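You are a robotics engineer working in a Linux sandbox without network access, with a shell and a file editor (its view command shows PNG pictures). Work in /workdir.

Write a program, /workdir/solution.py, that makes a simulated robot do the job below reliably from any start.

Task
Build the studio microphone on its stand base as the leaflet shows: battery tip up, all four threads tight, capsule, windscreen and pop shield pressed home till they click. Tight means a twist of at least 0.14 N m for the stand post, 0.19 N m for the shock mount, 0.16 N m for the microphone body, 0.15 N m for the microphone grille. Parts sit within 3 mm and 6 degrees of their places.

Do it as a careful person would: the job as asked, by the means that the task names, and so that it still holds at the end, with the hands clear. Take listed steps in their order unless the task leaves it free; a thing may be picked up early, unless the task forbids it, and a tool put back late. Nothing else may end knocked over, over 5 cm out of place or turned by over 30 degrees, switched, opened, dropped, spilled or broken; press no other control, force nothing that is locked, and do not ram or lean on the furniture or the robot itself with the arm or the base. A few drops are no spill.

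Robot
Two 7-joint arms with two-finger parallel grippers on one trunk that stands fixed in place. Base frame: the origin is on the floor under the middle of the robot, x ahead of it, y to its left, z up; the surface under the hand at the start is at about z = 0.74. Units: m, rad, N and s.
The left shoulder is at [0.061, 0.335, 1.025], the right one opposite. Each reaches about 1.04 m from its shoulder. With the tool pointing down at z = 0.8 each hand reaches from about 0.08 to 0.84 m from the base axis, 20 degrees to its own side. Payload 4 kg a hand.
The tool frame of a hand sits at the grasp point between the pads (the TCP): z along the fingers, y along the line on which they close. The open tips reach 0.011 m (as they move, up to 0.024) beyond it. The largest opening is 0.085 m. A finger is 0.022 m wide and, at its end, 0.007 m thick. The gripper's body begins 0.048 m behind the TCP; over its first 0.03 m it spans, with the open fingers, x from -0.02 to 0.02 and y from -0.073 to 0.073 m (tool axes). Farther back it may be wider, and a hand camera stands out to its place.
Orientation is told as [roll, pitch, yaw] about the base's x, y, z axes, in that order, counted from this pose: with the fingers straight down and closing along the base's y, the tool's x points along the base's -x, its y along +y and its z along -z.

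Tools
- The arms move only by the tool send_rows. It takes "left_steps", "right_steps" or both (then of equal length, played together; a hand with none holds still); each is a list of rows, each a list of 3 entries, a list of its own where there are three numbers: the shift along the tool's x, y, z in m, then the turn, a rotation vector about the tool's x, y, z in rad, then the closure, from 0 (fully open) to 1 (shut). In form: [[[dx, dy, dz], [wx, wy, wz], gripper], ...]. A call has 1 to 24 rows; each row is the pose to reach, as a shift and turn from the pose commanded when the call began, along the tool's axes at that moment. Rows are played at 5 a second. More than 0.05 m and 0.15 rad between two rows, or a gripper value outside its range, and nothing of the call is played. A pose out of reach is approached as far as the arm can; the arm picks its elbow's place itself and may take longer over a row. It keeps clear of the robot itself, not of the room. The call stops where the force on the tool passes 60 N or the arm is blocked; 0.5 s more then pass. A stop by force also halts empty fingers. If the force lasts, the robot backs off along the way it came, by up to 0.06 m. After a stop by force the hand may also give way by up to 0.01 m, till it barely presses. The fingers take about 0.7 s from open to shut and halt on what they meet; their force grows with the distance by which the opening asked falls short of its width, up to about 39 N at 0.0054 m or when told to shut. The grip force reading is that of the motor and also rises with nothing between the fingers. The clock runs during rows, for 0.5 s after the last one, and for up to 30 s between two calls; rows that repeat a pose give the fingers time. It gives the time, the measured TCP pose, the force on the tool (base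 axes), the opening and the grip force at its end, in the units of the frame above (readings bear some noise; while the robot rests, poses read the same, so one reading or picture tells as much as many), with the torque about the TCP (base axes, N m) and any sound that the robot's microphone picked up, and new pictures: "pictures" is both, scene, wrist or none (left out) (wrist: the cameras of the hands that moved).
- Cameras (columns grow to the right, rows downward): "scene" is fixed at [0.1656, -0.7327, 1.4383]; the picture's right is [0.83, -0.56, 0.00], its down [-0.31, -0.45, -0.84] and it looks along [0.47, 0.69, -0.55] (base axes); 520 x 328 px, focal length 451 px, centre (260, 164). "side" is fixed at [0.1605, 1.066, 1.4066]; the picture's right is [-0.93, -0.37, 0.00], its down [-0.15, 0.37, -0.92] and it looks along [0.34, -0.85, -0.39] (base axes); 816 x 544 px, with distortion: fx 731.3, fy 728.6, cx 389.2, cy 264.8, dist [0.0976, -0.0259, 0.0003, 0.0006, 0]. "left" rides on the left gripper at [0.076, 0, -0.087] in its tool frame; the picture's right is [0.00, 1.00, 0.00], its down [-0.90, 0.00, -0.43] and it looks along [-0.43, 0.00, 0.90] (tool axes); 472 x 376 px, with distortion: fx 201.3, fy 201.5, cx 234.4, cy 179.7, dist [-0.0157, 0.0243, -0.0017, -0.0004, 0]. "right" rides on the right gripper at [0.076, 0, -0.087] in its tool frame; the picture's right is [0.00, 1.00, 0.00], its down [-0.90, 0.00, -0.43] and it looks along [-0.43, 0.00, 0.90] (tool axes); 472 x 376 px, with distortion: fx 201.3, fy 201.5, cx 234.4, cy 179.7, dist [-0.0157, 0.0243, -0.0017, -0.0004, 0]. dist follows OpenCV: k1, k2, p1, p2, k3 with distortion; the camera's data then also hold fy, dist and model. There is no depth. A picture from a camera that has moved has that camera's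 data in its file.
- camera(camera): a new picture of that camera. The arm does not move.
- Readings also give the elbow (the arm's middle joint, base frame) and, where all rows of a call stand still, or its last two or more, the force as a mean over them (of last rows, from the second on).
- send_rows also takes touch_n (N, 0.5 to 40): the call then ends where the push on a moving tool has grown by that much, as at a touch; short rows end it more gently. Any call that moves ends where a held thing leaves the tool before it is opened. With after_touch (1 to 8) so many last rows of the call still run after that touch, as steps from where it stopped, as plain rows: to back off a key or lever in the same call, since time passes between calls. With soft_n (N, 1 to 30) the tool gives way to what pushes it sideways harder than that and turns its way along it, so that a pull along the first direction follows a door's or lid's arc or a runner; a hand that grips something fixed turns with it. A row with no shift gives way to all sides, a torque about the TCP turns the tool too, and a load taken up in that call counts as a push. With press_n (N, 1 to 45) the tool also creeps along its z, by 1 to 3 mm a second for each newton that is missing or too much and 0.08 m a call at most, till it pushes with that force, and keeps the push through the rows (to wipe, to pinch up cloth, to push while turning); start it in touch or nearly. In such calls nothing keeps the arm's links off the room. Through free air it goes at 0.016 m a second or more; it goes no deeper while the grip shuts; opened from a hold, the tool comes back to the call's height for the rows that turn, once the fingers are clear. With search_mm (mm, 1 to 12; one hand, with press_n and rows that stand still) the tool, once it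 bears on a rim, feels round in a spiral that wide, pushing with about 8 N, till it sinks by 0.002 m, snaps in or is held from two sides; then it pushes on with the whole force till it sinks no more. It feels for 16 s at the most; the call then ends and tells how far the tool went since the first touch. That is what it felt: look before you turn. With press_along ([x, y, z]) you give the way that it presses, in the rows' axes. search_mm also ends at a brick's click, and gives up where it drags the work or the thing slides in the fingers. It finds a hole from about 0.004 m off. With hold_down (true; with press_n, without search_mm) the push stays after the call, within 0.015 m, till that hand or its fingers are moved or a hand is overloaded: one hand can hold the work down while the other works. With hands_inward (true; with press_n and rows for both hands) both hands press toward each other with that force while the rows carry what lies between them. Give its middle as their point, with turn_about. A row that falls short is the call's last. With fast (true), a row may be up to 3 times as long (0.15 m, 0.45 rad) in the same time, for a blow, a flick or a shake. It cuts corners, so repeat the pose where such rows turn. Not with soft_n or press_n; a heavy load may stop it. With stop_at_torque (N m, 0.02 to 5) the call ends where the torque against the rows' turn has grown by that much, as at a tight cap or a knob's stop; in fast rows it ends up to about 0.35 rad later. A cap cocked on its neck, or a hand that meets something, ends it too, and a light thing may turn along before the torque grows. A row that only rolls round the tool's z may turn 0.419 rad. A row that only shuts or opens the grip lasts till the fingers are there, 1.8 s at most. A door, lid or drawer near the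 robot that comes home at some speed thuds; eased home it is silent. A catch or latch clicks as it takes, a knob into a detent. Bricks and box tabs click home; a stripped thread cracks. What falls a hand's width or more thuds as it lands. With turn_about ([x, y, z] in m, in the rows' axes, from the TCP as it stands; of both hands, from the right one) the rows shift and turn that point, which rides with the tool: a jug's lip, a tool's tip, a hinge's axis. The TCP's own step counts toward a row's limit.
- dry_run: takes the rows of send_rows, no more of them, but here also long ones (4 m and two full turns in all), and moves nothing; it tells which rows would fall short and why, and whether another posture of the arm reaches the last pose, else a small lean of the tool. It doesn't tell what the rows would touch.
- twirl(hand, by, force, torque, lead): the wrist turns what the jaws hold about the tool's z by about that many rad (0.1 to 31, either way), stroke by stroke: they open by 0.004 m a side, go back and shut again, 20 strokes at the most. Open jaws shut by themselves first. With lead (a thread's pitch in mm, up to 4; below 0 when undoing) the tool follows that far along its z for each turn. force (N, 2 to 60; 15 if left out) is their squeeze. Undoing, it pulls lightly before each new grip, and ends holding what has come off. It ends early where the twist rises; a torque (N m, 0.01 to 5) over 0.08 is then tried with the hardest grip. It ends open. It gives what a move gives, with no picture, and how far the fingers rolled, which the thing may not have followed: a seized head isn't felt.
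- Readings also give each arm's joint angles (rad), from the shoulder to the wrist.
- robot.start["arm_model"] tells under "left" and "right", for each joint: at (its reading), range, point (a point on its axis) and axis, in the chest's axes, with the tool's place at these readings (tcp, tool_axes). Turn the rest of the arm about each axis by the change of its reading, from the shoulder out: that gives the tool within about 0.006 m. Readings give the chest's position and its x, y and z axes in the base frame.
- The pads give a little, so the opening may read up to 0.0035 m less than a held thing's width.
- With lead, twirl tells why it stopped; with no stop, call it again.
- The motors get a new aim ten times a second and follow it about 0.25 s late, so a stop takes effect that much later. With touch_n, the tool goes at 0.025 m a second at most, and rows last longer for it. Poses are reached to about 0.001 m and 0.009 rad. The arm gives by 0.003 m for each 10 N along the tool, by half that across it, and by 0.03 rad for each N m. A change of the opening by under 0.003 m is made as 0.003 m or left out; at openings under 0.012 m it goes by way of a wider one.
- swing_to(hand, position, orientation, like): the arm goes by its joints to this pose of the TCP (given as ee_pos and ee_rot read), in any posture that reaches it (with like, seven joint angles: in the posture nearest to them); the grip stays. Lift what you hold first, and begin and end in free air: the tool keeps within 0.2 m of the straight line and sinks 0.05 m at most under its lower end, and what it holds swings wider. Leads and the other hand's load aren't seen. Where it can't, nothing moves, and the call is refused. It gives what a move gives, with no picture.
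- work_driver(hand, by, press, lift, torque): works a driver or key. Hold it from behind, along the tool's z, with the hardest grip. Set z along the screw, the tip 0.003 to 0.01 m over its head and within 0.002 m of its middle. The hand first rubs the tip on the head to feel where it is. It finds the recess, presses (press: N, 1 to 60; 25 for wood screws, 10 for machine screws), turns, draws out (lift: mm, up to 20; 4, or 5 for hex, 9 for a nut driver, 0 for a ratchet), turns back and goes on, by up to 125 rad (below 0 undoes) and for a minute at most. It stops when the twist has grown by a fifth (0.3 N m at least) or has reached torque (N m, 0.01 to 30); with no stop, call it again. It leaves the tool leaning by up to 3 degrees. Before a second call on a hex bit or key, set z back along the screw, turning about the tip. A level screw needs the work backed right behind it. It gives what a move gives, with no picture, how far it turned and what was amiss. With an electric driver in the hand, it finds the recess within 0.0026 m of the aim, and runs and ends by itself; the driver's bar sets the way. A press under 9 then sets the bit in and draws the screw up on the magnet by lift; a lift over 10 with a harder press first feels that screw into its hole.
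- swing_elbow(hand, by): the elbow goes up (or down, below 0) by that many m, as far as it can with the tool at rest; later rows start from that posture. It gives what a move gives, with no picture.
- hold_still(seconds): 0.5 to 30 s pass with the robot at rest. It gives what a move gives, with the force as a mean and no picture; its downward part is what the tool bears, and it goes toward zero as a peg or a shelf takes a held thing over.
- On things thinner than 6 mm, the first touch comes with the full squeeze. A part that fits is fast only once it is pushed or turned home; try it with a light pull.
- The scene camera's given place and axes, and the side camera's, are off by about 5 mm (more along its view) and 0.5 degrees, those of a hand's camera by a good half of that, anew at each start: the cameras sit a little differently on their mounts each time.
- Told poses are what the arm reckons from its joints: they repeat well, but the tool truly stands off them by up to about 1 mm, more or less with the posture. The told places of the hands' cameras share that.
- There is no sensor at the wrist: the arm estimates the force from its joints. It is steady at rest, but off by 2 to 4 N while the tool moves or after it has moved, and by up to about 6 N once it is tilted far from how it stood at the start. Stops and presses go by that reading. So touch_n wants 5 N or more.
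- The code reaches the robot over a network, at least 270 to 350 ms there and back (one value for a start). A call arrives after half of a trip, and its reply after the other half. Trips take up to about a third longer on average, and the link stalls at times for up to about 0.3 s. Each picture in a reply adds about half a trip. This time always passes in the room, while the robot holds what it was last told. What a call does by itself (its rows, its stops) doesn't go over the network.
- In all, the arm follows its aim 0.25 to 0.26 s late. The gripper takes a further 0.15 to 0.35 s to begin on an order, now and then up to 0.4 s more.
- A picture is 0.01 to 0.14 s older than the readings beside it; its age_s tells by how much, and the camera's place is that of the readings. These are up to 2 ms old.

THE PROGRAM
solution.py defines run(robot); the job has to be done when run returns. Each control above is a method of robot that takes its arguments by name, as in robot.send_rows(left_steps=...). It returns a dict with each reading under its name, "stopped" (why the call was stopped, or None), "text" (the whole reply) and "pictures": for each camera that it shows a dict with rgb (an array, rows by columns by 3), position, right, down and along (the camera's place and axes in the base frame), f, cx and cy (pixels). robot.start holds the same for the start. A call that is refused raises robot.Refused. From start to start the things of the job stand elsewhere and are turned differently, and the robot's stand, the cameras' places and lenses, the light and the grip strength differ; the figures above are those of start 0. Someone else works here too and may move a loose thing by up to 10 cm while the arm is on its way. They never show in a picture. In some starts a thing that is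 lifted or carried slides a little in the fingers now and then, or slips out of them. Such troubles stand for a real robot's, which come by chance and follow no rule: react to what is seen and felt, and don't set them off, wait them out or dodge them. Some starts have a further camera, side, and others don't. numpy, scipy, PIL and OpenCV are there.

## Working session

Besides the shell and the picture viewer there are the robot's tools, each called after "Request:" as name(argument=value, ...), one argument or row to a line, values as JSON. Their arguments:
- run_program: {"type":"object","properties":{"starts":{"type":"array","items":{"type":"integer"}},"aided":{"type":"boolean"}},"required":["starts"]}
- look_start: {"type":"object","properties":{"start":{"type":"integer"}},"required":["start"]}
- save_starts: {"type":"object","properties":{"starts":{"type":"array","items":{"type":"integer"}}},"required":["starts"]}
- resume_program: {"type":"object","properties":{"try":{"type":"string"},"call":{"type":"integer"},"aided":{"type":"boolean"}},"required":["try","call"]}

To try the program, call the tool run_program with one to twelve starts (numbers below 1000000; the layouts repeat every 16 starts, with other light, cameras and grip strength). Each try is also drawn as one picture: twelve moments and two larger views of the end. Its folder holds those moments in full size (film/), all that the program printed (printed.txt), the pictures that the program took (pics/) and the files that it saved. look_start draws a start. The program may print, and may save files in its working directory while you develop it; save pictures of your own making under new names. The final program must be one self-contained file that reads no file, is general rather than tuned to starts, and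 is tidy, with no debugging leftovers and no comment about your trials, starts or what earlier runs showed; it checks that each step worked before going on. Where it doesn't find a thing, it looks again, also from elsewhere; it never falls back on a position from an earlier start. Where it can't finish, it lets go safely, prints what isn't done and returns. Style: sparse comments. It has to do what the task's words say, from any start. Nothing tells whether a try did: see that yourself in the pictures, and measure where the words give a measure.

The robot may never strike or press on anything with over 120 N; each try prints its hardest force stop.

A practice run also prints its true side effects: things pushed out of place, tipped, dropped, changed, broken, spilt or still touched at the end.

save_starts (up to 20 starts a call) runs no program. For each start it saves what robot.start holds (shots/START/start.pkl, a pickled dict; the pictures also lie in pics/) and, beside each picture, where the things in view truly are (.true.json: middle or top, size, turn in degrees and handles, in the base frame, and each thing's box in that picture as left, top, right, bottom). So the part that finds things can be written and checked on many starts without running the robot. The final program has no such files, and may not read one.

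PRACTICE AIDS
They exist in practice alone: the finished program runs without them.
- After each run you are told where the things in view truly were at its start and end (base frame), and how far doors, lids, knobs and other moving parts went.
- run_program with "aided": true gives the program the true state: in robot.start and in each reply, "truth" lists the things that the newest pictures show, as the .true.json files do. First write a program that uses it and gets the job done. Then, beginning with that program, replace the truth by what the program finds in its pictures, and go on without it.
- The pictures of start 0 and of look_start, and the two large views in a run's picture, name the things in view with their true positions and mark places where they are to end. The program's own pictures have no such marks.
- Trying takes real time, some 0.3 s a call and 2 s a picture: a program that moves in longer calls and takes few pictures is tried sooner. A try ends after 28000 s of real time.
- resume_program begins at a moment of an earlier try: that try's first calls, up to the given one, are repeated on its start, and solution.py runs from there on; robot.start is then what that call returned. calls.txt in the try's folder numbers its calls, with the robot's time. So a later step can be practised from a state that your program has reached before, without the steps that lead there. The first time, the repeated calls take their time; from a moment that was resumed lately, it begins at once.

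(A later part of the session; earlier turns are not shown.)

Request:
run_program(
  starts=[160,161,162,163,164,165,166,167,168,169,170,171],
)

```text
start 160: the program ran to its end; ended at 1930 s after 654 calls; force stops 0; side effects: none; picture: runs/053_start160/film.png
truly, at the start (base frame, m): stand base middle [0.546, 0.045, 0.766], turned 112.0 degrees; microphone battery middle [0.737, 0.115, 0.777], turned -111.0 degrees; stand post middle [0.628, -0.08, 0.763], turned -160.0 degrees; shock mount middle [0.741, -0.021, 0.769], turned -29.0 degrees; microphone body middle [0.74, 0.228, 0.774], turned -103.0 degrees; microphone capsule middle [0.745, -0.155, 0.765], turned 79.0 degrees; microphone grille middle [0.776, -0.377, 0.762], turned 82.0 degrees; foam windscreen middle [0.643, -0.208, 0.779], turned -98.0 degrees; pop shield middle [0.687, 0.265, 0.861], turned -89.0 degrees; plectrum tin middle [0.378, -0.38, 0.748], turned -84.0 degrees; tuner box middle [0.483, -0.378, 0.749], turned -3.0 degrees
truly, at the end (base frame, m): stand base middle [0.444, -0.049, 0.758], turned 42.0 degrees; microphone battery middle [0.444, -0.048, 0.892], turned -101.0 degrees; stand post middle [0.444, -0.049, 0.792], turned 101.0 degrees; shock mount middle [0.444, -0.049, 0.825], turned -34.0 degrees; microphone body middle [0.444, -0.049, 0.864], turned -18.0 degrees; microphone capsule middle [0.444, -0.049, 0.92], turned 119.0 degrees; microphone grille middle [0.444, -0.049, 0.923], turned -126.0 degrees; foam windscreen middle [0.444, -0.049, 0.934], turned -126.0 degrees; pop shield middle [0.48, -0.088, 0.865], turned 43.0 degrees; yellow plug middle [0.589, 0.581, 0.747], turned -90.0 degrees; yellow plug middle [0.589, 0.621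, 0.747], turned -90.0 degrees; mailer left back ear middle [0.56, -0.55, 0.741], turned to 0.0 degrees (shut 90.0, open 0.0); blue plug middle [0.604, 0.537, 0.747], turned -90.0 degrees; mailer back wall middle [0.561, -0.685, 0.741], turned to -0.0 degrees (shut 90.0, open 0.0); mailer left outer wall middle [0.463, -0.545, 0.741], turned to 0.0 degrees (shut 90.0, open 0.0); blue plug middle [0.604, 0.497, 0.747], turned -90.0 degrees
truly, parts that move: mailer left back ear turns from 90 (shut) to 0 (open) degrees: 0 at the start, 0 to 0 on the way, 0 at the end; mailer back wall turns from 90 (shut) to 0 (open) degrees: -0 at the start, -0 to -0 on the way, -0 at the end; mailer left outer wall turns from 90 (shut) to 0 (open) degrees: 0 at the start, 0 to 0 on the way, 0 at the end; mailer left wall top turns from 90 (shut) to 0 (open) degrees: 0 at the start, 0 to 0 on the way, 0 at the end; mailer left lid wing turns from 90 (shut) to 0 (open) degrees: 0 at the start, 0 to 0 on the way, 0 at the end; mailer lid turns from 90 (shut) to 0 (open) degrees: -0 at the start, -0 to -0 on the way, -0 at the end; mailer left inner wall turns from 90 (shut) to 0 (open) degrees: 0 at the start, 0 to 0 on the way, 0 at the end; mailer tuck flap turns from 90 (shut) to 0 (open) degrees: -0 at the start, -0 to -0 on the way, -0 at the end

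start 161: the program ran to its end; ended at 1910 s after 667 calls; force stops 0; side effects: none; picture: runs/053_start161/film.png
truly, at the start (base frame, m): stand base middle [0.439, -0.067, 0.766], turned 90.0 degrees; microphone battery middle [0.634, -0.224, 0.777], turned -107.0 degrees; stand post middle [0.487, -0.21, 0.763], turned -105.0 degrees; shock mount middle [0.656, 0.231, 0.769], turned -46.0 degrees; microphone body middle [0.644, 0.14, 0.774], turned 38.0 degrees; microphone capsule middle [0.59, -0.054, 0.765], turned -100.0 degrees; microphone grille middle [0.611, -0.134, 0.774], turned 131.0 degrees; foam windscreen middle [0.532, -0.301, 0.779], turned -5.0 degrees; pop shield middle [0.576, 0.184, 0.861], turned -91.0 degrees; blue plug middle [0.504, 0.397, 0.747], turned -90.0 degrees
truly, at the end (base frame, m): stand base middle [0.345, -0.093, 0.758], turned 47.0 degrees; microphone battery middle [0.346, -0.093, 0.892], turned -104.0 degrees; stand post middle [0.345, -0.093, 0.792], turned -140.0 degrees; shock mount middle [0.345, -0.093, 0.825], turned -49.0 degrees; microphone body middle [0.345, -0.093, 0.864], turned 0.0 degrees; microphone capsule middle [0.345, -0.093, 0.92], turned 149.0 degrees; microphone grille middle [0.345, -0.093, 0.923], turned -1.0 degrees; foam windscreen middle [0.345, -0.093, 0.934], turned 30.0 degrees; pop shield middle [0.384, -0.129, 0.865], turned 46.0 degrees; patch bay middle [0.536, 0.695, 0.766], turned -90.0 degrees; mailer left lid wing middle [0.559, -0.664, 0.741], turned to 0.0 degrees (shut 90.0, open 0.0); yellow plug middle [0.489, 0.521, 0.747], turned -90.0 degrees; album middle [0.498, -0.505, 0.748], turned -95.0 degrees; mailer left back ear middle [0.46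, -0.65, 0.741], turned to 0.0 degrees (shut 90.0, open 0.0); green plug middle [0.662, 0.603, 0.747], turned 0.0 degrees; yellow plug middle [0.489, 0.481, 0.747], turned -90.0 degrees
truly, parts that move: mailer left lid wing turns from 90 (shut) to 0 (open) degrees: 0 at the start, 0 to 0 on the way, 0 at the end; mailer left back ear turns from 90 (shut) to 0 (open) degrees: 0 at the start, 0 to 0 on the way, 0 at the end; mailer left wall top turns from 90 (shut) to 0 (open) degrees: 0 at the start, 0 to 0 on the way, 0 at the end; mailer left inner wall turns from 90 (shut) to 0 (open) degrees: 0 at the start, 0 to 0 on the way, 0 at the end; mailer left outer wall turns from 90 (shut) to 0 (open) degrees: 0 at the start, 0 to 0 on the way, 0 at the end; mailer lid turns from 90 (shut) to 0 (open) degrees: -0 at the start, -0 to -0 on the way, -0 at the end; mailer tuck flap turns from 90 (shut) to 0 (open) degrees: -0 at the start, -0 to -0 on the way, -0 at the end

start 162: the program ran to its end; ended at 1928 s after 660 calls; force stops 0; side effects: none; picture: runs/053_start162/film.png
truly, at the start (base frame, m): stand base middle [0.635, -0.015, 0.77], turned -90.0 degrees; microphone battery middle [0.761, -0.122, 0.777], turned -109.0 degrees; stand post middle [0.736, 0.133, 0.763], turned -93.0 degrees; shock mount middle [0.571, 0.149, 0.769], turned -117.0 degrees; microphone body middle [0.756, 0.207, 0.774], turned -149.0 degrees; microphone capsule middle [0.74, -0.258, 0.765], turned -145.0 degrees; microphone grille middle [0.677, -0.126, 0.774], turned -56.0 degrees; foam windscreen middle [0.556, -0.292, 0.776], turned -7.0 degrees; pop shield middle [0.673, 0.213, 0.861], turned -90.0 degrees
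truly, at the end (base frame, m): stand base middle [0.422, -0.036, 0.758], turned 43.0 degrees; microphone battery middle [0.423, -0.036, 0.892], turned -111.0 degrees; stand post middle [0.422, -0.036, 0.792], turned 90.0 degrees; shock mount middle [0.422, -0.036, 0.825], turned -120.0 degrees; microphone body middle [0.422, -0.036, 0.864], turned -124.0 degrees; microphone capsule middle [0.422, -0.036, 0.92], turned 158.0 degrees; microphone grille middle [0.422, -0.036, 0.923], turned 147.0 degrees; foam windscreen middle [0.422, -0.036, 0.934], turned 26.0 degrees; pop shield middle [0.459, -0.075, 0.865], turned 41.0 degrees; patch bay middle [0.636, 0.695, 0.766], turned -90.0 degrees; mailer left back ear middle [0.56, -0.65, 0.741], turned to 0.0 degrees (shut 90.0, open 0.0); yellow plug middle [0.589, 0.521, 0.747], turned -90.0 degrees; mailer left wall top middle [0.463, -0.61, 0.741], turned to 0.0 degrees (shut 90.0, open 0.0); mailer left inner wall middle [0.463, -0.576, 0.741], turned to 0.0 degrees (shut 90.0, open 0.0); album middle [0.598, -0.505, 0.748], turned -95.0 degrees; mailer left outer wall middle [0.463, -0.645, 0.741], turned to 0.0 degrees (shut 90.0, open 0.0)
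truly, parts that move: mailer left back ear turns from 90 (shut) to 0 (open) degrees: 0 at the start, 0 to 0 on the way, 0 at the end; mailer left wall top turns from 90 (shut) to 0 (open) degrees: 0 at the start, 0 to 0 on the way, 0 at the end; mailer left inner wall turns from 90 (shut) to 0 (open) degrees: 0 at the start, 0 to 0 on the way, 0 at the end; mailer left outer wall turns from 90 (shut) to 0 (open) degrees: 0 at the start, 0 to 0 on the way, 0 at the end; mailer left lid wing turns from 90 (shut) to 0 (open) degrees: 0 at the start, 0 to 0 on the way, 0 at the end; mailer left front ear turns from 90 (shut) to 0 (open) degrees: -0 at the start, -0 to -0 on the way, -0 at the end

start 163: the program ran to its end; ended at 1786 s after 584 calls; force stops 0; side effects: none; picture: runs/053_start163/film.png
truly, at the start (base frame, m): stand base middle [0.524, -0.137, 0.77], turned 110.0 degrees; microphone battery middle [0.652, -0.279, 0.777], turned -73.0 degrees; stand post middle [0.664, -0.06, 0.763], turned -143.0 degrees; shock mount middle [0.469, 0.096, 0.769], turned 177.0 degrees; microphone body middle [0.668, 0.032, 0.774], turned 67.0 degrees; microphone capsule middle [0.534, -0.382, 0.765], turned -171.0 degrees; microphone grille middle [0.332, -0.364, 0.762], turned -21.0 degrees; foam windscreen middle [0.621, -0.371, 0.779], turned -112.0 degrees; pop shield middle [0.593, 0.082, 0.861], turned -91.0 degrees; blue plug middle [0.504, 0.297, 0.747], turned -90.0 degrees; blue plug middle [0.504, 0.337, 0.747], turned -90.0 degrees
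truly, at the end (base frame, m): stand base middle [0.367, -0.139, 0.758], turned 36.0 degrees; microphone battery middle [0.367, -0.139, 0.892], turned -73.0 degrees; stand post middle [0.367, -0.139, 0.792], turned 103.0 degrees; shock mount middle [0.367, -0.139, 0.825], turned 104.0 degrees; microphone body middle [0.367, -0.139, 0.864], turned -155.0 degrees; microphone capsule middle [0.367, -0.139, 0.92], turned 142.0 degrees; microphone grille middle [0.367, -0.139, 0.923], turned -110.0 degrees; foam windscreen middle [0.367, -0.139, 0.934], turned -115.0 degrees; pop shield middle [0.398, -0.182, 0.865], turned 36.0 degrees; patch bay middle [0.536, 0.595, 0.766], turned -90.0 degrees; album middle [0.498, -0.605, 0.748], turned -95.0 degrees; tuner box middle [0.383, -0.578, 0.749], turned -3.0 degrees; mailer left lid wing middle [0.559, -0.764, 0.741], turned to 0.0 degrees (shut 90.0, open 0.0); yellow plug middle [0.489, 0.421, 0.747], turned -90.0 degrees; mailer left back ear middle [0.46, -0.75, 0.741], turned to 0.0 degrees (shut 90.0, open 0.0); mailer left inner wall middle [0.363, -0.676, 0.741], turned to 0.0 degrees (shut 90.0, open 0.0)
truly, parts that move: mailer left lid wing turns from 90 (shut) to 0 (open) degrees: 0 at the start, 0 to 0 on the way, 0 at the end; mailer left back ear turns from 90 (shut) to 0 (open) degrees: 0 at the start, 0 to 0 on the way, 0 at the end; mailer left inner wall turns from 90 (shut) to 0 (open) degrees: 0 at the start, 0 to 0 on the way, 0 at the end; mailer left wall top turns from 90 (shut) to 0 (open) degrees: 0 at the start, 0 to 0 on the way, 0 at the end; mailer left outer wall turns from 90 (shut) to 0 (open) degrees: 0 at the start, 0 to 0 on the way, 0 at the end
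the grille is no longer where it was

start 164: the program ran to its end; ended at 1859 s after 629 calls; force stops 0; side effects: none; picture: runs/053_start164/film.png
truly, at the start (base frame, m): stand base middle [0.507, 0.076, 0.768], turned 67.0 degrees; microphone battery middle [0.665, 0.13, 0.777], turned -170.0 degrees; stand post middle [0.692, 0.285, 0.763], turned -63.0 degrees; shock mount middle [0.535, 0.274, 0.769], turned 18.0 degrees; microphone body middle [0.662, 0.058, 0.774], turned -100.0 degrees; microphone capsule middle [0.543, -0.182, 0.765], turned -61.0 degrees; microphone grille middle [0.689, -0.141, 0.774], turned 110.0 degrees; foam windscreen middle [0.664, -0.025, 0.779], turned -136.0 degrees; pop shield middle [0.642, 0.298, 0.861], turned -93.0 degrees; blue plug middle [0.554, 0.497, 0.747], turned -90.0 degrees; tuner box middle [0.433, -0.378, 0.749], turned -3.0 degrees; blue plug middle [0.554, 0.537, 0.747], turned -90.0 degrees; plectrum tin middle [0.328, -0.38, 0.748], turned -84.0 degrees; yellow plug middle [0.539, 0.581, 0.747], turned -90.0 degrees; album middle [0.548, -0.405, 0.748], turned -95.0 degrees
truly, at the end (base frame, m): stand base middle [0.374, -0.099, 0.758], turned 36.0 degrees; microphone battery middle [0.374, -0.099, 0.892], turned -175.0 degrees; stand post middle [0.374, -0.099, 0.792], turned 136.0 degrees; shock mount middle [0.374, -0.099, 0.825], turned -117.0 degrees; microphone body middle [0.374, -0.099, 0.864], turned 124.0 degrees; microphone capsule middle [0.374, -0.099, 0.92], turned -162.0 degrees; microphone grille middle [0.374, -0.099, 0.923], turned -19.0 degrees; foam windscreen middle [0.374, -0.099, 0.934], turned -133.0 degrees; pop shield middle [0.405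, -0.141, 0.865], turned 36.0 degrees; blue plug middle [0.554, 0.537, 0.747], turned -90.0 degrees; mailer left back ear middle [0.51, -0.55, 0.741], turned to 0.0 degrees (shut 90.0, open 0.0); mailer left lid wing middle [0.609, -0.564, 0.741], turned to 0.0 degrees (shut 90.0, open 0.0); blue plug middle [0.554, 0.497, 0.747], turned -90.0 degrees; mailer back wall middle [0.511, -0.685, 0.741], turned to -0.0 degrees (shut 90.0, open 0.0); mailer lid middle [0.607, -0.685, 0.741], turned to -0.0 degrees (shut 90.0, open 0.0); yellow patch lead middle [0.659, 0.601, 0.743]
truly, parts that move: mailer left back ear turns from 90 (shut) to 0 (open) degrees: 0 at the start, 0 to 0 on the way, 0 at the end; mailer left lid wing turns from 90 (shut) to 0 (open) degrees: 0 at the start, 0 to 0 on the way, 0 at the end; mailer back wall turns from 90 (shut) to 0 (open) degrees: -0 at the start, -0 to -0 on the way, -0 at the end; mailer lid turns from 90 (shut) to 0 (open) degrees: -0 at the start, -0 to -0 on the way, -0 at the end; mailer left outer wall turns from 90 (shut) to 0 (open) degrees: 0 at the start, 0 to 0 on the way, 0 at the end; mailer left wall top turns from 90 (shut) to 0 (open) degrees: 0 at the start, 0 to 0 on the way, 0 at the end; mailer left inner wall turns from 90 (shut) to 0 (open) degrees: 0 at the start, 0 to 0 on the way, 0 at the end; mailer tuck flap turns from 90 (shut) to 0 (open) degrees: -0 at the start, -0 to -0 on the way, -0 at the end
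the post is no longer where it was

start 165: the program ran to its end; ended at 1802 s after 628 calls; force stops 0; side effects: none; picture: runs/053_start165/film.png
truly, at the start (base frame, m): stand base middle [0.534, 0.026, 0.77], turned -90.0 degrees; microphone battery middle [0.482, -0.174, 0.777], turned 98.0 degrees; stand post middle [0.45, 0.295, 0.763], turned -114.0 degrees; shock mount middle [0.51, 0.289, 0.769], turned -91.0 degrees; microphone body middle [0.642, 0.21, 0.774], turned 36.0 degrees; microphone capsule middle [0.406, -0.135, 0.753], turned -148.0 degrees; microphone grille middle [0.466, -0.309, 0.768], turned -93.0 degrees; foam windscreen middle [0.603, -0.111, 0.779], turned 18.0 degrees; pop shield middle [0.571, 0.254, 0.861], turned -90.0 degrees; tuner box middle [0.383, -0.378, 0.749], turned -3.0 degrees
truly, at the end (base frame, m): stand base middle [0.32, 0.009, 0.758], turned 42.0 degrees; microphone battery middle [0.321, 0.009, 0.892], turned 97.0 degrees; stand post middle [0.32, 0.009, 0.792], turned 65.0 degrees; shock mount middle [0.32, 0.009, 0.825], turned -108.0 degrees; microphone body middle [0.32, 0.009, 0.864], turned -144.0 degrees; microphone capsule middle [0.32, 0.009, 0.92], turned -74.0 degrees; microphone grille middle [0.32, 0.009, 0.923], turned -83.0 degrees; foam windscreen middle [0.32, 0.009, 0.934], turned 17.0 degrees; pop shield middle [0.356, -0.03, 0.865], turned 44.0 degrees; yellow plug middle [0.489, 0.581, 0.747], turned -90.0 degrees; yellow plug middle [0.489, 0.621, 0.747], turned -90.0 degrees; blue plug middle [0.504, 0.537, 0.747], turned -90.0 degrees; mailer left lid wing middle [0.559, -0.564, 0.741], turned to 0.0 degrees (shut 90.0, open 0.0); yellow patch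 lead middle [0.609, 0.602, 0.743]; blue plug middle [0.504, 0.497, 0.747], turned -90.0 degrees; mailer lid middle [0.558, -0.685, 0.741], turned to -0.0 degrees (shut 90.0, open 0.0)
truly, parts that move: mailer left lid wing turns from 90 (shut) to 0 (open) degrees: 0 at the start, 0 to 0 on the way, 0 at the end; mailer lid turns from 90 (shut) to 0 (open) degrees: -0 at the start, -0 to -0 on the way, -0 at the end; mailer left back ear turns from 90 (shut) to 0 (open) degrees: 0 at the start, 0 to 0 on the way, 0 at the end; mailer back wall turns from 90 (shut) to 0 (open) degrees: -0 at the start, -0 to -0 on the way, -0 at the end; mailer tuck flap turns from 90 (shut) to 0 (open) degrees: -0 at the start, -0 to -0 on the way, -0 at the end; mailer left outer wall turns from 90 (shut) to 0 (open) degrees: 0 at the start, 0 to 0 on the way, 0 at the end; mailer left wall top turns from 90 (shut) to 0 (open) degrees: 0 at the start, 0 to 0 on the way, 0 at the end; mailer left inner wall turns from 90 (shut) to 0 (open) degrees: 0 at the start, 0 to 0 on the way, 0 at the end

start 166: the program ran to its end; ended at 1908 s after 647 calls; force stops 0; side effects: none; picture: runs/053_start166/film.png
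truly, at the start (base frame, m): stand base middle [0.517, -0.129, 0.77], turned -164.0 degrees; microphone battery middle [0.52, -0.269, 0.777], turned 16.0 degrees; stand post middle [0.476, 0.155, 0.763], turned -126.0 degrees; shock mount middle [0.63, 0.119, 0.769], turned 65.0 degrees; microphone body middle [0.453, 0.088, 0.774], turned -132.0 degrees; microphone capsule middle [0.469, -0.279, 0.765], turned -142.0 degrees; microphone grille middle [0.65, -0.066, 0.774], turned 165.0 degrees; foam windscreen middle [0.646, -0.316, 0.779], turned 28.0 degrees; pop shield middle [0.561, 0.13, 0.861], turned -87.0 degrees; blue plug middle [0.504, 0.397, 0.747], turned -90.0 degrees; leaflet middle [0.794, -0.088, 0.885], turned -87.0 degrees; microphone board middle [0.71, -0.092, 0.754], turned -87.0 degrees; blue plug middle [0.504, 0.437, 0.747], turned -90.0 degrees
truly, at the end (base frame, m): stand base middle [0.324, -0.048, 0.758], turned 40.0 degrees; microphone battery middle [0.324, -0.048, 0.892], turned 13.0 degrees; stand post middle [0.324, -0.048, 0.792], turned 178.0 degrees; shock mount middle [0.324, -0.048, 0.825], turned 25.0 degrees; microphone body middle [0.324, -0.048, 0.864], turned -128.0 degrees; microphone capsule middle [0.324, -0.048, 0.92], turned -108.0 degrees; microphone grille middle [0.324, -0.048, 0.923], turned 89.0 degrees; foam windscreen middle [0.324, -0.048, 0.934], turned 30.0 degrees; pop shield middle [0.358, -0.089, 0.865], turned 38.0 degrees; patch bay middle [0.536, 0.695, 0.766], turned -90.0 degrees; mailer left lid wing middle [0.559, -0.664, 0.741], turned to 0.0 degrees (shut 90.0, open 0.0); yellow plug middle [0.489, 0.521, 0.747], turned -90.0 degrees; album middle [0.498, -0.505, 0.748], turned -95.0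 degrees; mailer left back ear middle [0.46, -0.65, 0.741], turned to 0.0 degrees (shut 90.0, open 0.0); green plug middle [0.662, 0.603, 0.747], turned 0.0 degrees; yellow plug middle [0.489, 0.481, 0.747], turned -90.0 degrees
truly, parts that move: mailer left lid wing turns from 90 (shut) to 0 (open) degrees: 0 at the start, 0 to 0 on the way, 0 at the end; mailer left back ear turns from 90 (shut) to 0 (open) degrees: 0 at the start, 0 to 0 on the way, 0 at the end; mailer left wall top turns from 90 (shut) to 0 (open) degrees: 0 at the start, 0 to 0 on the way, 0 at the end; mailer left inner wall turns from 90 (shut) to 0 (open) degrees: 0 at the start, 0 to 0 on the way, 0 at the end; mailer left outer wall turns from 90 (shut) to 0 (open) degrees: 0 at the start, 0 to 0 on the way, 0 at the end

start 167: the program ran to its end; ended at 1799 s after 610 calls; force stops 0; side effects: none; picture: runs/053_start167/film.png
truly, at the start (base frame, m): stand base middle [0.579, -0.103, 0.768], turned -4.0 degrees; microphone battery middle [0.753, 0.016, 0.777], turned 77.0 degrees; stand post middle [0.629, -0.262, 0.763], turned 99.0 degrees; shock mount middle [0.584, 0.136, 0.769], turned 48.0 degrees; microphone body middle [0.768, -0.178, 0.774], turned -150.0 degrees; microphone capsule middle [0.793, -0.053, 0.765], turned 1.0 degrees; microphone grille middle [0.494, -0.459, 0.762], turned 63.0 degrees; foam windscreen middle [0.751, -0.321, 0.779], turned -134.0 degrees; pop shield middle [0.695, 0.119, 0.861], turned -90.0 degrees; tuner box middle [0.483, -0.578, 0.749], turned -3.0 degrees
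truly, at the end (base frame, m): stand base middle [0.463, -0.108, 0.758], turned 43.0 degrees; microphone battery middle [0.463, -0.108, 0.892], turned 69.0 degrees; stand post middle [0.463, -0.108, 0.792], turned 174.0 degrees; shock mount middle [0.463, -0.108, 0.825], turned -76.0 degrees; microphone body middle [0.463, -0.108, 0.864], turned 58.0 degrees; microphone capsule middle [0.463, -0.108, 0.92], turned 168.0 degrees; microphone grille middle [0.463, -0.108, 0.923], turned -104.0 degrees; foam windscreen middle [0.463, -0.108, 0.934], turned -134.0 degrees; pop shield middle [0.499, -0.147, 0.865], turned 45.0 degrees; patch bay middle [0.636, 0.595, 0.766], turned -90.0 degrees; tuner box middle [0.483, -0.578, 0.749], turned -3.0 degrees; album middle [0.598, -0.605, 0.748], turned -95.0 degrees; mailer left inner wall middle [0.463, -0.676, 0.741], turned to 0.0 degrees (shut 90.0, open 0.0); mailer left wall top middle [0.463, -0.71, 0.741], turned to 0.0 degrees (shut 90.0, open 0.0); plectrum tin middle [0.378, -0.58, 0.748], turned -84.0 degrees; mailer left back ear middle [0.56, -0.75, 0.741], turned to 0.0 degrees (shut 90.0, open 0.0)
truly, parts that move: mailer left inner wall turns from 90 (shut) to 0 (open) degrees: 0 at the start, 0 to 0 on the way, 0 at the end; mailer left wall top turns from 90 (shut) to 0 (open) degrees: 0 at the start, 0 to 0 on the way, 0 at the end; mailer left back ear turns from 90 (shut) to 0 (open) degrees: 0 at the start, 0 to 0 on the way, 0 at the end; mailer left outer wall turns from 90 (shut) to 0 (open) degrees: 0 at the start, 0 to 0 on the way, 0 at the end; mailer left lid wing turns from 90 (shut) to 0 (open) degrees: 0 at the start, 0 to 0 on the way, 0 at the end

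start 168: the program ran to its end; ended at 1748 s after 604 calls; force stops 0; side effects: none; picture: runs/053_start168/film.png
truly, at the start (base frame, m): stand base middle [0.506, -0.111, 0.768], turned -11.0 degrees; microphone battery middle [0.503, -0.351, 0.765], turned 132.0 degrees; stand post middle [0.556, 0.05, 0.763], turned -60.0 degrees; shock mount middle [0.509, 0.134, 0.769], turned -43.0 degrees; microphone body middle [0.704, -0.123, 0.774], turned -161.0 degrees; microphone capsule middle [0.59, -0.355, 0.765], turned -118.0 degrees; microphone grille middle [0.616, -0.232, 0.774], turned 170.0 degrees; foam windscreen middle [0.696, -0.33, 0.779], turned 7.0 degrees; pop shield middle [0.616, 0.111, 0.861], turned -87.0 degrees
truly, at the end (base frame, m): stand base middle [0.373, 0.011, 0.758], turned 36.0 degrees; microphone battery middle [0.373, 0.011, 0.892], turned 135.0 degrees; stand post middle [0.373, 0.011, 0.792], turned 91.0 degrees; shock mount middle [0.373, 0.011, 0.825], turned -113.0 degrees; microphone body middle [0.373, 0.011, 0.864], turned 118.0 degrees; microphone capsule middle [0.373, 0.011, 0.92], turned -92.0 degrees; microphone grille middle [0.373, 0.011, 0.923], turned 37.0 degrees; foam windscreen middle [0.373, 0.011, 0.934], turned 3.0 degrees; pop shield middle [0.404, -0.032, 0.865], turned 35.0 degrees; patch bay middle [0.586, 0.645, 0.766], turned -90.0 degrees; album middle [0.548, -0.555, 0.748], turned -95.0 degrees; mailer left back ear middle [0.51, -0.7, 0.741], turned to 0.0 degrees (shut 90.0, open 0.0); tuner box middle [0.433, -0.528, 0.749], turned -3.0 degrees; yellow plug middle [0.539, 0.471, 0.747], turned -90.0 degrees; mailer left inner wall middle [0.413, -0.626,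 0.741], turned to 0.0 degrees (shut 90.0, open 0.0); mailer left lid wing middle [0.609, -0.714, 0.741], turned to 0.0 degrees (shut 90.0, open 0.0)
truly, parts that move: mailer left back ear turns from 90 (shut) to 0 (open) degrees: 0 at the start, 0 to 0 on the way, 0 at the end; mailer left inner wall turns from 90 (shut) to 0 (open) degrees: 0 at the start, 0 to 0 on the way, 0 at the end; mailer left lid wing turns from 90 (shut) to 0 (open) degrees: 0 at the start, 0 to 0 on the way, 0 at the end; mailer left wall top turns from 90 (shut) to 0 (open) degrees: 0 at the start, 0 to 0 on the way, 0 at the end; mailer left outer wall turns from 90 (shut) to 0 (open) degrees: 0 at the start, 0 to 0 on the way, 0 at the end

start 169: the program ran to its end; ended at 1834 s after 635 calls; force stops 0; side effects: none; picture: runs/053_start169/film.png
truly, at the start (base frame, m): stand base middle [0.615, -0.172, 0.77], turned 102.0 degrees; microphone battery middle [0.43, -0.393, 0.747], turned 90.0 degrees; stand post middle [0.444, -0.146, 0.758], turned 147.0 degrees; shock mount middle [0.466, 0.059, 0.769], turned -168.0 degrees; microphone body middle [0.651, 0.013, 0.774], turned -19.0 degrees; microphone capsule middle [0.665, -0.32, 0.765], turned -158.0 degrees; microphone grille middle [0.479, -0.337, 0.774], turned -113.0 degrees; foam windscreen middle [0.599, -0.404, 0.779], turned -146.0 degrees; pop shield middle [0.584, 0.085, 0.861], turned -90.0 degrees; blue plug middle [0.504, 0.297, 0.747], turned -90.0 degrees; leaflet middle [0.808, -0.141, 0.885], turned -90.0 degrees; microphone board middle [0.724, -0.142, 0.754], turned -90.0 degrees; blue plug middle [0.504, 0.337, 0.747], turned -90.0 degrees; tuner box middle [0.383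, -0.578, 0.749], turned -3.0 degrees
truly, at the end (base frame, m): stand base middle [0.332, -0.044, 0.758], turned 37.0 degrees; microphone battery middle [0.332, -0.044, 0.892], turned -100.0 degrees; stand post middle [0.332, -0.044, 0.792], turned 8.0 degrees; shock mount middle [0.332, -0.044, 0.825], turned 77.0 degrees; microphone body middle [0.332, -0.044, 0.864], turned 86.0 degrees; microphone capsule middle [0.332, -0.044, 0.92], turned -86.0 degrees; microphone grille middle [0.332, -0.044, 0.923], turned 8.0 degrees; foam windscreen middle [0.332, -0.044, 0.934], turned -118.0 degrees; pop shield middle [0.364, -0.086, 0.865], turned 38.0 degrees; patch bay middle [0.536, 0.595, 0.766], turned -90.0 degrees; album middle [0.498, -0.605, 0.748], turned -95.0 degrees; green plug middle [0.662, 0.503, 0.747], turned 0.0 degrees; tuner box middle [0.383, -0.578, 0.749], turned -3.0 degrees; mailer left lid wing middle [0.559, -0.764, 0.741], turned to 0.0 degrees (shut 90.0, open 0.0); mailer left back ear middle [0.46, -0.75, 0.741], turned to 0.0 degrees (shut 90.0, open 0.0); yellow plug middle [0.489, 0.421, 0.747], turned -90.0 degrees
truly, parts that move: mailer left lid wing turns from 90 (shut) to 0 (open) degrees: 0 at the start, 0 to 0 on the way, 0 at the end; mailer left back ear turns from 90 (shut) to 0 (open) degrees: 0 at the start, 0 to 0 on the way, 0 at the end; mailer left inner wall turns from 90 (shut) to 0 (open) degrees: 0 at the start, 0 to 0 on the way, 0 at the end; mailer left wall top turns from 90 (shut) to 0 (open) degrees: 0 at the start, 0 to 0 on the way, 0 at the end; mailer left outer wall turns from 90 (shut) to 0 (open) degrees: 0 at the start, 0 to 0 on the way, 0 at the end

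start 170: the program ran to its end; ended at 2260 s after 846 calls; force stops 0; side effects: none; picture: runs/053_start170/film.png
truly, at the start (base frame, m): stand base middle [0.535, -0.015, 0.77], turned -89.0 degrees; microphone battery middle [0.47, -0.277, 0.777], turned 0.0 degrees; stand post middle [0.464, 0.078, 0.763], turned -83.0 degrees; shock mount middle [0.507, 0.253, 0.769], turned -22.0 degrees; microphone body middle [0.645, 0.207, 0.774], turned -24.0 degrees; microphone capsule middle [0.592, -0.316, 0.753], turned -85.0 degrees; microphone grille middle [0.451, -0.169, 0.773], turned -179.0 degrees; foam windscreen middle [0.57, -0.179, 0.779], turned -172.0 degrees; pop shield middle [0.569, 0.214, 0.861], turned -89.0 degrees
truly, at the end (base frame, m): stand base middle [0.323, -0.04, 0.758], turned 40.0 degrees; microphone battery middle [0.323, -0.039, 0.892], turned -1.0 degrees; stand post middle [0.323, -0.04, 0.792], turned 64.0 degrees; shock mount middle [0.323, -0.04, 0.825], turned -102.0 degrees; microphone body middle [0.323, -0.04, 0.864], turned 107.0 degrees; microphone capsule middle [0.323, -0.04, 0.92], turned -11.0 degrees; microphone grille middle [0.323, -0.04, 0.923], turned 76.0 degrees; foam windscreen middle [0.323, -0.04, 0.934], turned -148.0 degrees; pop shield middle [0.357, -0.08, 0.865], turned 41.0 degrees; patch bay middle [0.536, 0.695, 0.766], turned -90.0 degrees; mailer left lid wing middle [0.559, -0.664, 0.741], turned to 0.0 degrees (shut 90.0, open 0.0); yellow plug middle [0.489, 0.521, 0.747], turned -90.0 degrees; album middle [0.498, -0.505, 0.748], turned -95.0 degrees; mailer left back ear middle [0.46, -0.65, 0.741], turned to 0.0 degrees (shut 90.0, open 0.0); yellow plug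 middle [0.489, 0.481, 0.747], turned -90.0 degrees; yellow patch lead middle [0.609, 0.502, 0.743]
truly, parts that move: mailer left lid wing turns from 90 (shut) to 0 (open) degrees: 0 at the start, 0 to 0 on the way, 0 at the end; mailer left back ear turns from 90 (shut) to 0 (open) degrees: 0 at the start, 0 to 0 on the way, 0 at the end; mailer left wall top turns from 90 (shut) to 0 (open) degrees: 0 at the start, 0 to 0 on the way, 0 at the end; mailer left inner wall turns from 90 (shut) to 0 (open) degrees: 0 at the start, 0 to 0 on the way, 0 at the end; mailer left outer wall turns from 90 (shut) to 0 (open) degrees: 0 at the start, 0 to 0 on the way, 0 at the end; mailer lid turns from 90 (shut) to 0 (open) degrees: -0 at the start, -0 to -0 on the way, -0 at the end; mailer tuck flap turns from 90 (shut) to 0 (open) degrees: -0 at the start, -0 to -0 on the way, -0 at the end; mailer back wall turns from 90 (shut) to 0 (open) degrees: -0 at the start, -0 to -0 on the way, -0 at the end
the body did not go in

start 171: the program ran to its end; ended at 1917 s after 658 calls; force stops 0; side effects: none; picture: runs/053_start171/film.png
truly, at the start (base frame, m): stand base middle [0.532, -0.114, 0.77], turned 166.0 degrees; microphone battery middle [0.718, -0.37, 0.777], turned 80.0 degrees; stand post middle [0.494, 0.153, 0.751], turned 168.0 degrees; shock mount middle [0.574, 0.109, 0.769], turned 38.0 degrees; microphone body middle [0.704, -0.063, 0.774], turned -31.0 degrees; microphone capsule middle [0.662, -0.379, 0.765], turned 118.0 degrees; microphone grille middle [0.638, -0.283, 0.774], turned 93.0 degrees; foam windscreen middle [0.714, -0.192, 0.779], turned 113.0 degrees; pop shield middle [0.637, 0.12, 0.861], turned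 -90.0 degrees; blue plug middle [0.554, 0.297, 0.747], turned -90.0 degrees; blue plug middle [0.554, 0.337, 0.747], turned -90.0 degrees
truly, at the end (base frame, m): stand base middle [0.41, -0.046, 0.758], turned 50.0 degrees; microphone battery middle [0.41, -0.046, 0.892], turned 68.0 degrees; stand post middle [0.41, -0.046, 0.792], turned 140.0 degrees; shock mount middle [0.41, -0.046, 0.825], turned 54.0 degrees; microphone body middle [0.41, -0.046, 0.864], turned 30.0 degrees; microphone capsule middle [0.41, -0.046, 0.92], turned -63.0 degrees; microphone grille middle [0.41, -0.046, 0.923], turned 44.0 degrees; foam windscreen middle [0.41, -0.046, 0.934], turned 146.0 degrees; pop shield middle [0.451, -0.08, 0.865], turned 51.0 degrees; patch bay middle [0.586, 0.595, 0.766], turned -90.0 degrees; album middle [0.548, -0.605, 0.748], turned -95.0 degrees; tuner box middle [0.433, -0.578, 0.749], turned -3.0 degrees; mailer left inner wall middle [0.413, -0.676, 0.741], turned to 0.0 degrees (shut 90.0, open 0.0); mailer left back ear middle [0.51, -0.75, 0.741], turned to 0.0 degrees (shut 90.0, open 0.0); yellow plug middle [0.539, 0.421, 0.747], turned -90.0 degrees; mailer left wall top middle [0.413, -0.71, 0.741], turned to 0.0 degrees (shut 90.0, open 0.0)
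truly, parts that move: mailer left inner wall turns from 90 (shut) to 0 (open) degrees: 0 at the start, 0 to 0 on the way, 0 at the end; mailer left back ear turns from 90 (shut) to 0 (open) degrees: 0 at the start, 0 to 0 on the way, 0 at the end; mailer left wall top turns from 90 (shut) to 0 (open) degrees: 0 at the start, 0 to 0 on the way, 0 at the end; mailer left lid wing turns from 90 (shut) to 0 (open) degrees: 0 at the start, 0 to 0 on the way, 0 at the end; mailer left outer wall turns from 90 (shut) to 0 (open) degrees: 0 at the start, 0 to 0 on the way, 0 at the end
the hand met something near the post
there is no room for the post
there is no room for the post
```

```bash
cd /workdir; grep -c TRACE runs/053_*/log.txt | grep -v ':0'; grep -n "== step body" -A110 runs/053_start170/log.txt | cut -c1-150 | awk 'NR<=75'; echo ......; grep -n "== step" runs/053_start171/log.txt | head -3; sed -n 1,60p runs/053_start171/log.txt | cut -c1-170
```

```text
47:249  741 == step body
48-254  755 tower at (323.2 -38.7 758.0) tilt 0
49-257  764 review 1 body at (644.5 203.0 774.0) tilt 90 q 2.7 
50-260  778 review 2 body at (645.8 206.0 774.0) tilt 90 q 2.9 
51-261  783 pick body l L a90 lean 0 m12 w44
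52-267  792 there 9158 q 3.09 d 0.9
53-271  804     touch at +9.0 F [ 2.1  3.6 -1.4]
54-274  809 set body (463.8 45.4 774.0)
55-279  825 review 1 body at (498.6 29.4 774.0) tilt 90 q 2.8 
56-281  830 review 2 body at (498.6 29.9 774.0) tilt 90 q 2.8 
57-282  835 pick body r S a68 lean 22 m12 w44
58-288  844 there 8300 q 2.32 d 1.6
59-293  861     touch at +8.9 F [-2.6  3.7  0. ]
60-296  866 set body (558.2 -13.1 752.0)
61-298  874 review 1 body at (559.5 -12.6 791.0) tilt 0 q 2.9 
62-300  880 review 2 body at (638.1 -34.3 791.0) tilt 0 q 2.9 
63-304  896 review 2 body at (637.9 -34.0 791.0) tilt 0 q 2.3 
64-305  902 pick body r F a0 lean 0 m12 w44
65-311  911 there 7513 q 2.35 d 9.0
66-315  922     gap 42.2 F [-0.1  0.4  0.9]
67-318  928 hold at (356.5 -78.1 920.7) tilt 0
68-322  939     touch at +21.6 F [-1.  -0.6 -0.9]
69-323  940     touch at +21.5 F [-0.3 -0.5 -1.3]
70-328  950     touch at +21.5 F [-0.3 -0.2 -1.2]
71-329  951     touch at +21.3 F [-0.8  0.2  0.2]
72-334  961     touch at +21.8 F [-0.7 -0.2 -1.7]
73-335  962     touch at +21.5 F [-0.4 -0.2 -2. ]
74-339  971     touch at +21.7 F [-1.   0.1 -1.6]
75-340  972     touch at +21.5 F [-0.7 -0.2 -0.2]
76-345  982     touch at +21.5 F [-0.2 -0.7 -1.5]
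77-346  984     touch at +21.6 F [-1.  -0.5 -1.9]
78-351  994     touch at +21.5 F [-1.3  0.5 -1.5]
79-352  995     touch at +21.5 F [-1.3 -0.4 -2. ]
80-357 1005     touch at +21.4 F [-1.  -0.4 -1.1]
81-358 1006     touch at +21.5 F [-0.8 -0.1 -1.1]
82-362 1015     touch at +21.6 F [-1.3 -0.8 -1.9]
83-363 1016     touch at +21.6 F [-0.8 -1.1 -1.7]
84-368 1026     touch at +21.4 F [ 0.1  0.  -1. ]
85-369 1028     touch at +21.4 F [ 0.6  0.  -1.3]
86-374 1037     touch at +21.4 F [-0.3 -0.5 -0.3]
87-375 1039     touch at +21.4 F [-0.4  0.  -1. ]
88-380 1049     touch at +20.0 F [ 0.6 -1.4 -2.8]
89-381 1050     touch at +19.9 F [ 0.8 -1.2 -3.2]
90-386 1060     touch at +21.5 F [-0.7 -0.3 -1.7]
91-387 1061     touch at +21.5 F [-0.8 -0.2 -1.9]
92-392 1071     touch at +21.5 F [-0.5  0.6 -2. ]
93-393 1073     touch at +21.6 F [ 0.5  1.2 -1.4]
94-398 1083     touch at +21.5 F [-0.4  0.5 -1.4]
95-399 1084     touch at +21.7 F [-0.6  0.4 -1.5]
96-404 1094     touch at +21.3 F [-1.5  0.7 -0.3]
97-405 1095     touch at +21.3 F [-1.   0.8 -0.5]
98-410 1105     touch at +20.0 F [-0.4  0.6 -1.6]
99-411 1106     touch at +19.9 F [-0.7  0.1 -2.3]
100-415 1115     touch at +21.6 F [-0.5  0.4 -1.5]
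101-416 1116     touch at +21.5 F [ 0.8  0.6 -0.5]
102-421 1126     touch at +21.4 F [-0.5 -0.4 -2. ]
103-422 1128     touch at +21.3 F [ 0.  -0.3 -3. ]
104-427 1137     touch at +21.3 F [-1.   0.5 -1. ]
105-428 1139     touch at +21.3 F [-0.5  0.8 -1. ]
106-433 1149     touch at +21.6 F [-0.9  1.6 -1.2]
107-434 1150     touch at +21.4 F [-0.5  1.6 -0.2]
108-439 1160     touch at +21.5 F [ 0.2 -0.4 -2.4]
109-440 1162     touch at +21.6 F [ 0.   0.3 -2.1]
110-445 1172     touch at +20.5 F [ 1.  -0.3 -0.8]
111-446 1173     touch at +20.7 F [ 0.7 -0.4 -0.6]
112-451 1183     touch at +21.6 F [ 0.  -1.2  0.1]
113-452 1184     touch at +21.6 F [ 0.2 -0.9 -0.8]
114-457 1194     touch at +21.4 F [-1.1  0.1 -0.9]
115-458 1196     touch at +21.5 F [-1.3  0.7 -0.8]
116-463 1205     touch at +21.7 F [ 0.3  1.  -0.5]
117-464 1207     touch at +21.7 F [ 0.2  1.3 -1.3]
118-469 1217     touch at +21.6 F [ 0.5  0.1 -1.2]
119-470 1218     touch at +21.5 F [ 0.2  0.2 -1.2]
120-475 1228     touch at +19.8 F [ 0.3 -0.2 -1.4]
121-476 1230     touch at +19.8 F [ 0.4  0.  -1.5]
......
1:  0    0 == step post
48:229  638 == step shock mount
65:309  900 == step body
  0    0 == step post
  0    0 survey for: ['base', 'post', 'shock mount', 'body', 'battery', 'capsule', 'grille', 'windscreen', 'pop shield']
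 22   63 review 1 base at (531.8 -110.4 770.2) tilt 2 q 3.4 
 24   68 review 2 base at (531.4 -112.9 770.2) tilt 2 q 3.2 
 25   72 pick base r S a0 lean 2 m12 w26
 28   78 there 22506 q 3.17 d 2.6
 33   93     posture right [ 1.07   0.719  0.602  1.819 -0.559  0.787 -2.218] model [ 0.676  0.659 -0.001  1.799 -0.001  0.688 -2.72 ]
 34   96     touch at +9.8 F [ -0.6  -0.8 -14.2]
 37  101 set base (414.0 -44.9 740.0)
 56  149 calib left (-0.7 -5.8 -5.5 1.3 2.4 -3.5) at (411.1 -44.9 758.0) tilt 0
 73  189 calib right (-1.8 -3.3 -4.4 -10.2 2.6 -2.5) at (412.0 -44.3 758.0) tilt 0
 79  205 tower at (411.6 -44.3 758.0) tilt 0
 82  211 review 1 post at (495.9 152.5 751.0) tilt 90 q 1.8 
 86  228 review 2 post at (495.9 153.0 751.0) tilt 90 q 1.6 
 87  231 pick post l S a68 lean 22 m4 w22
 90  238     touch at +8.3 F [-2.9 -0.7  0.1]
 90  238 PRINT the hand met something near the post
 96  254 review 1 post at (496.5 152.0 751.0) tilt 90 q 1.8 
 99  260 review 2 post at (496.5 152.8 751.0) tilt 90 q 1.8 
100  264 pick post l S a62 lean 31 m7 w22
106  274 there 2236 q 1.94 d 1.7
108  278 PRINT there is no room for the post
108  278 PRINT there is no room for the post
109  281     touch at +34.5 F [-2.2 -0.8  0.2]
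110  282     touch at +34.5 F [-2.  -1.5 -0.3]
113  287 survey for: ['post']
133  333 review 1 post at (497.4 151.9 751.0) tilt 90 q 1.6 
135  337 review 2 post at (497.4 151.9 751.0) tilt 90 q 1.8 
136  341 pick post r L a90 lean 0 m12 w52
142  351 there 2606 q 1.91 d 0.8
146  363     touch at +9.1 F [-0.1  1.3  0.8]
149  368 set post (575.5 -91.2 763.0)
151  374 review 1 post at (567.8 -65.6 763.0) tilt 90 q 2.3 
153  378 review 2 post at (567.1 -65.4 763.0) tilt 90 q 2.4 
154  382 pick post r S a68 lean 22 m12 w22
160  392 there 1857 q 1.63 d 1.5
166  411     touch at +9.1 F [ 3.  -1.3 -1. ]
169  416 set post (568.5 -106.1 752.0)
172  425 review 1 post at (569.5 -105.6 778.0) tilt 0 q 2.1 
175  436 review 2 post at (569.7 -106.1 778.0) tilt 0 q 2.1 
176  442 pick post r F a0 lean 0 m12 w22
180  448 there 1936 q 1.16 d 1.6
187  463 hold at (449.3 -77.2 842.4) tilt 0
193  476     touch at +9.0 F [ 1.8 -1.1 -0.2]
221  622     twirl 0.0 sum 20.0 [ 0.386  0.693 -0.44   1.796  0.414  0.744  0.726] the twist at the wrist rose to the torque asked for [-0.18, 0.32, -0.05] []
227  634     touch at +6.9 F [1.1 1.7 0.4]
229  638 felt (-0.1)
229  638 == step shock mount
235  652 tower at (411.6 -44.3 758.0) tilt 0
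238  664 review 1 shock mount at (572.7 109.4 769.1) tilt 0 q 2.9 
241  672 review 2 shock mount at (573.2 109.7 769.1) tilt 0 q 3.0 
242  677 pick shock mount r S a15 lean 15 m12 w54
246  684 there 6735 q 2.46 d 1.7
250  695     touch at +9.0 F [0.9 1.1 0.2]
253  700 set shock mount (568.8 -66.1 752.0)
255  704 review 1 shock mount at (569.6 -63.4 769.0) tilt 0 q 2.8 
257  711 review 2 shock mount at (570.1 -64.0 769.0) tilt 0 q 2.8 
258  716 pick shock mount r F a0 lean 0 m12 w54
264  725 there 6817 q 2.73 d 0.8
271  740 hold at (450.2 -76.4 875.1) tilt 0
```

```bash
cd /workdir; for d in runs/053_*; do echo $d $(grep -h "twirl" $d/log.txt | awk '{print $6}' | tr '\n' ' ') felt $(grep -h felt $d/log.txt | awk '{print $4}' | tr -d '()' | tr '\n' ' ') snaps $(grep -c "heard: snap" $d/log.txt) thud $(grep -c thud $d/log.txt); done; grep -h twirl runs/053_start160/log.txt | cut -c1-250
```

```text
runs/053_start160 20.2 18.6 18.9 18.6 felt -0.0 -2.1 -0.6 -0.3 -0.6 -0.4 -0.0 snaps 3 thud 0
runs/053_start161 18.6 18.7 18.4 18.6 felt -0.2 -2.2 -0.7 -0.4 -0.5 -0.4 -0.1 snaps 3 thud 0
runs/053_start162 18.9 18.5 18.7 18.9 felt -0.0 -1.6 -0.5 0.2 -0.3 -0.3 0.4 snaps 3 thud 0
runs/053_start163 19.0 18.9 18.7 18.7 felt -0.3 -1.9 -0.5 -0.2 -0.4 -0.6 -0.1 snaps 3 thud 0
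runs/053_start164 20.4 18.7 18.5 18.9 felt -0.8 -2.8 -1.5 -1.2 -1.3 -1.4 -1.0 snaps 3 thud 0
runs/053_start165 18.6 18.6 18.9 18.6 felt -0.1 -2.2 -1.0 -0.4 -0.8 -0.6 -0.0 snaps 3 thud 0
runs/053_start166 18.7 18.9 18.7 18.4 felt -0.2 -1.8 -0.7 -0.2 -0.5 -0.5 0.1 snaps 3 thud 0
runs/053_start167 18.6 19.0 18.7 18.7 felt -0.3 -2.3 -0.8 -0.8 -0.7 -0.7 -0.3 snaps 3 thud 0
runs/053_start168 18.7 18.8 19.0 18.9 felt -0.2 -2.0 -0.7 -0.5 -0.5 -0.4 -0.0 snaps 3 thud 0
runs/053_start169 18.9 18.9 18.8 19.1 felt -0.2 -2.1 -0.9 -0.7 -0.7 -0.7 -0.3 snaps 3 thud 0
runs/053_start170 19.1 18.6 18.8 18.8 felt -0.0 -1.9 -0.6 -0.3 -0.4 -0.4 -0.0 snaps 3 thud 0
runs/053_start171 20.0 18.6 18.8 18.7 felt -0.1 -2.0 -0.7 -0.3 -0.5 -0.7 -0.1 snaps 3 thud 0
173  511     twirl 0.3 sum 20.2 [ 0.389  0.719 -0.372  1.709  0.344  0.78   0.607] the twist at the wrist rose to the torque asked for [0.19, 0.01, 0.1] []
251  766     twirl 0.6 sum 18.6 [ 0.342  0.684 -0.44   1.669  0.344  0.881  0.775] the twist at the wrist rose to the torque asked for [0.28, -0.13, 0.12] []
334 1044     twirl 0.8 sum 18.9 [ 0.335  0.609 -0.466  1.618  0.316  0.997  0.899] the twist at the wrist rose to the torque asked for [0.21, -0.06, 0.11] []
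571 1704     twirl 1.9 sum 18.6 [ 0.489  0.51  -0.216  1.566  0.122  1.079  0.035] the twist at the wrist rose to the torque asked for [0.2, -0.18, 0.18] []
```

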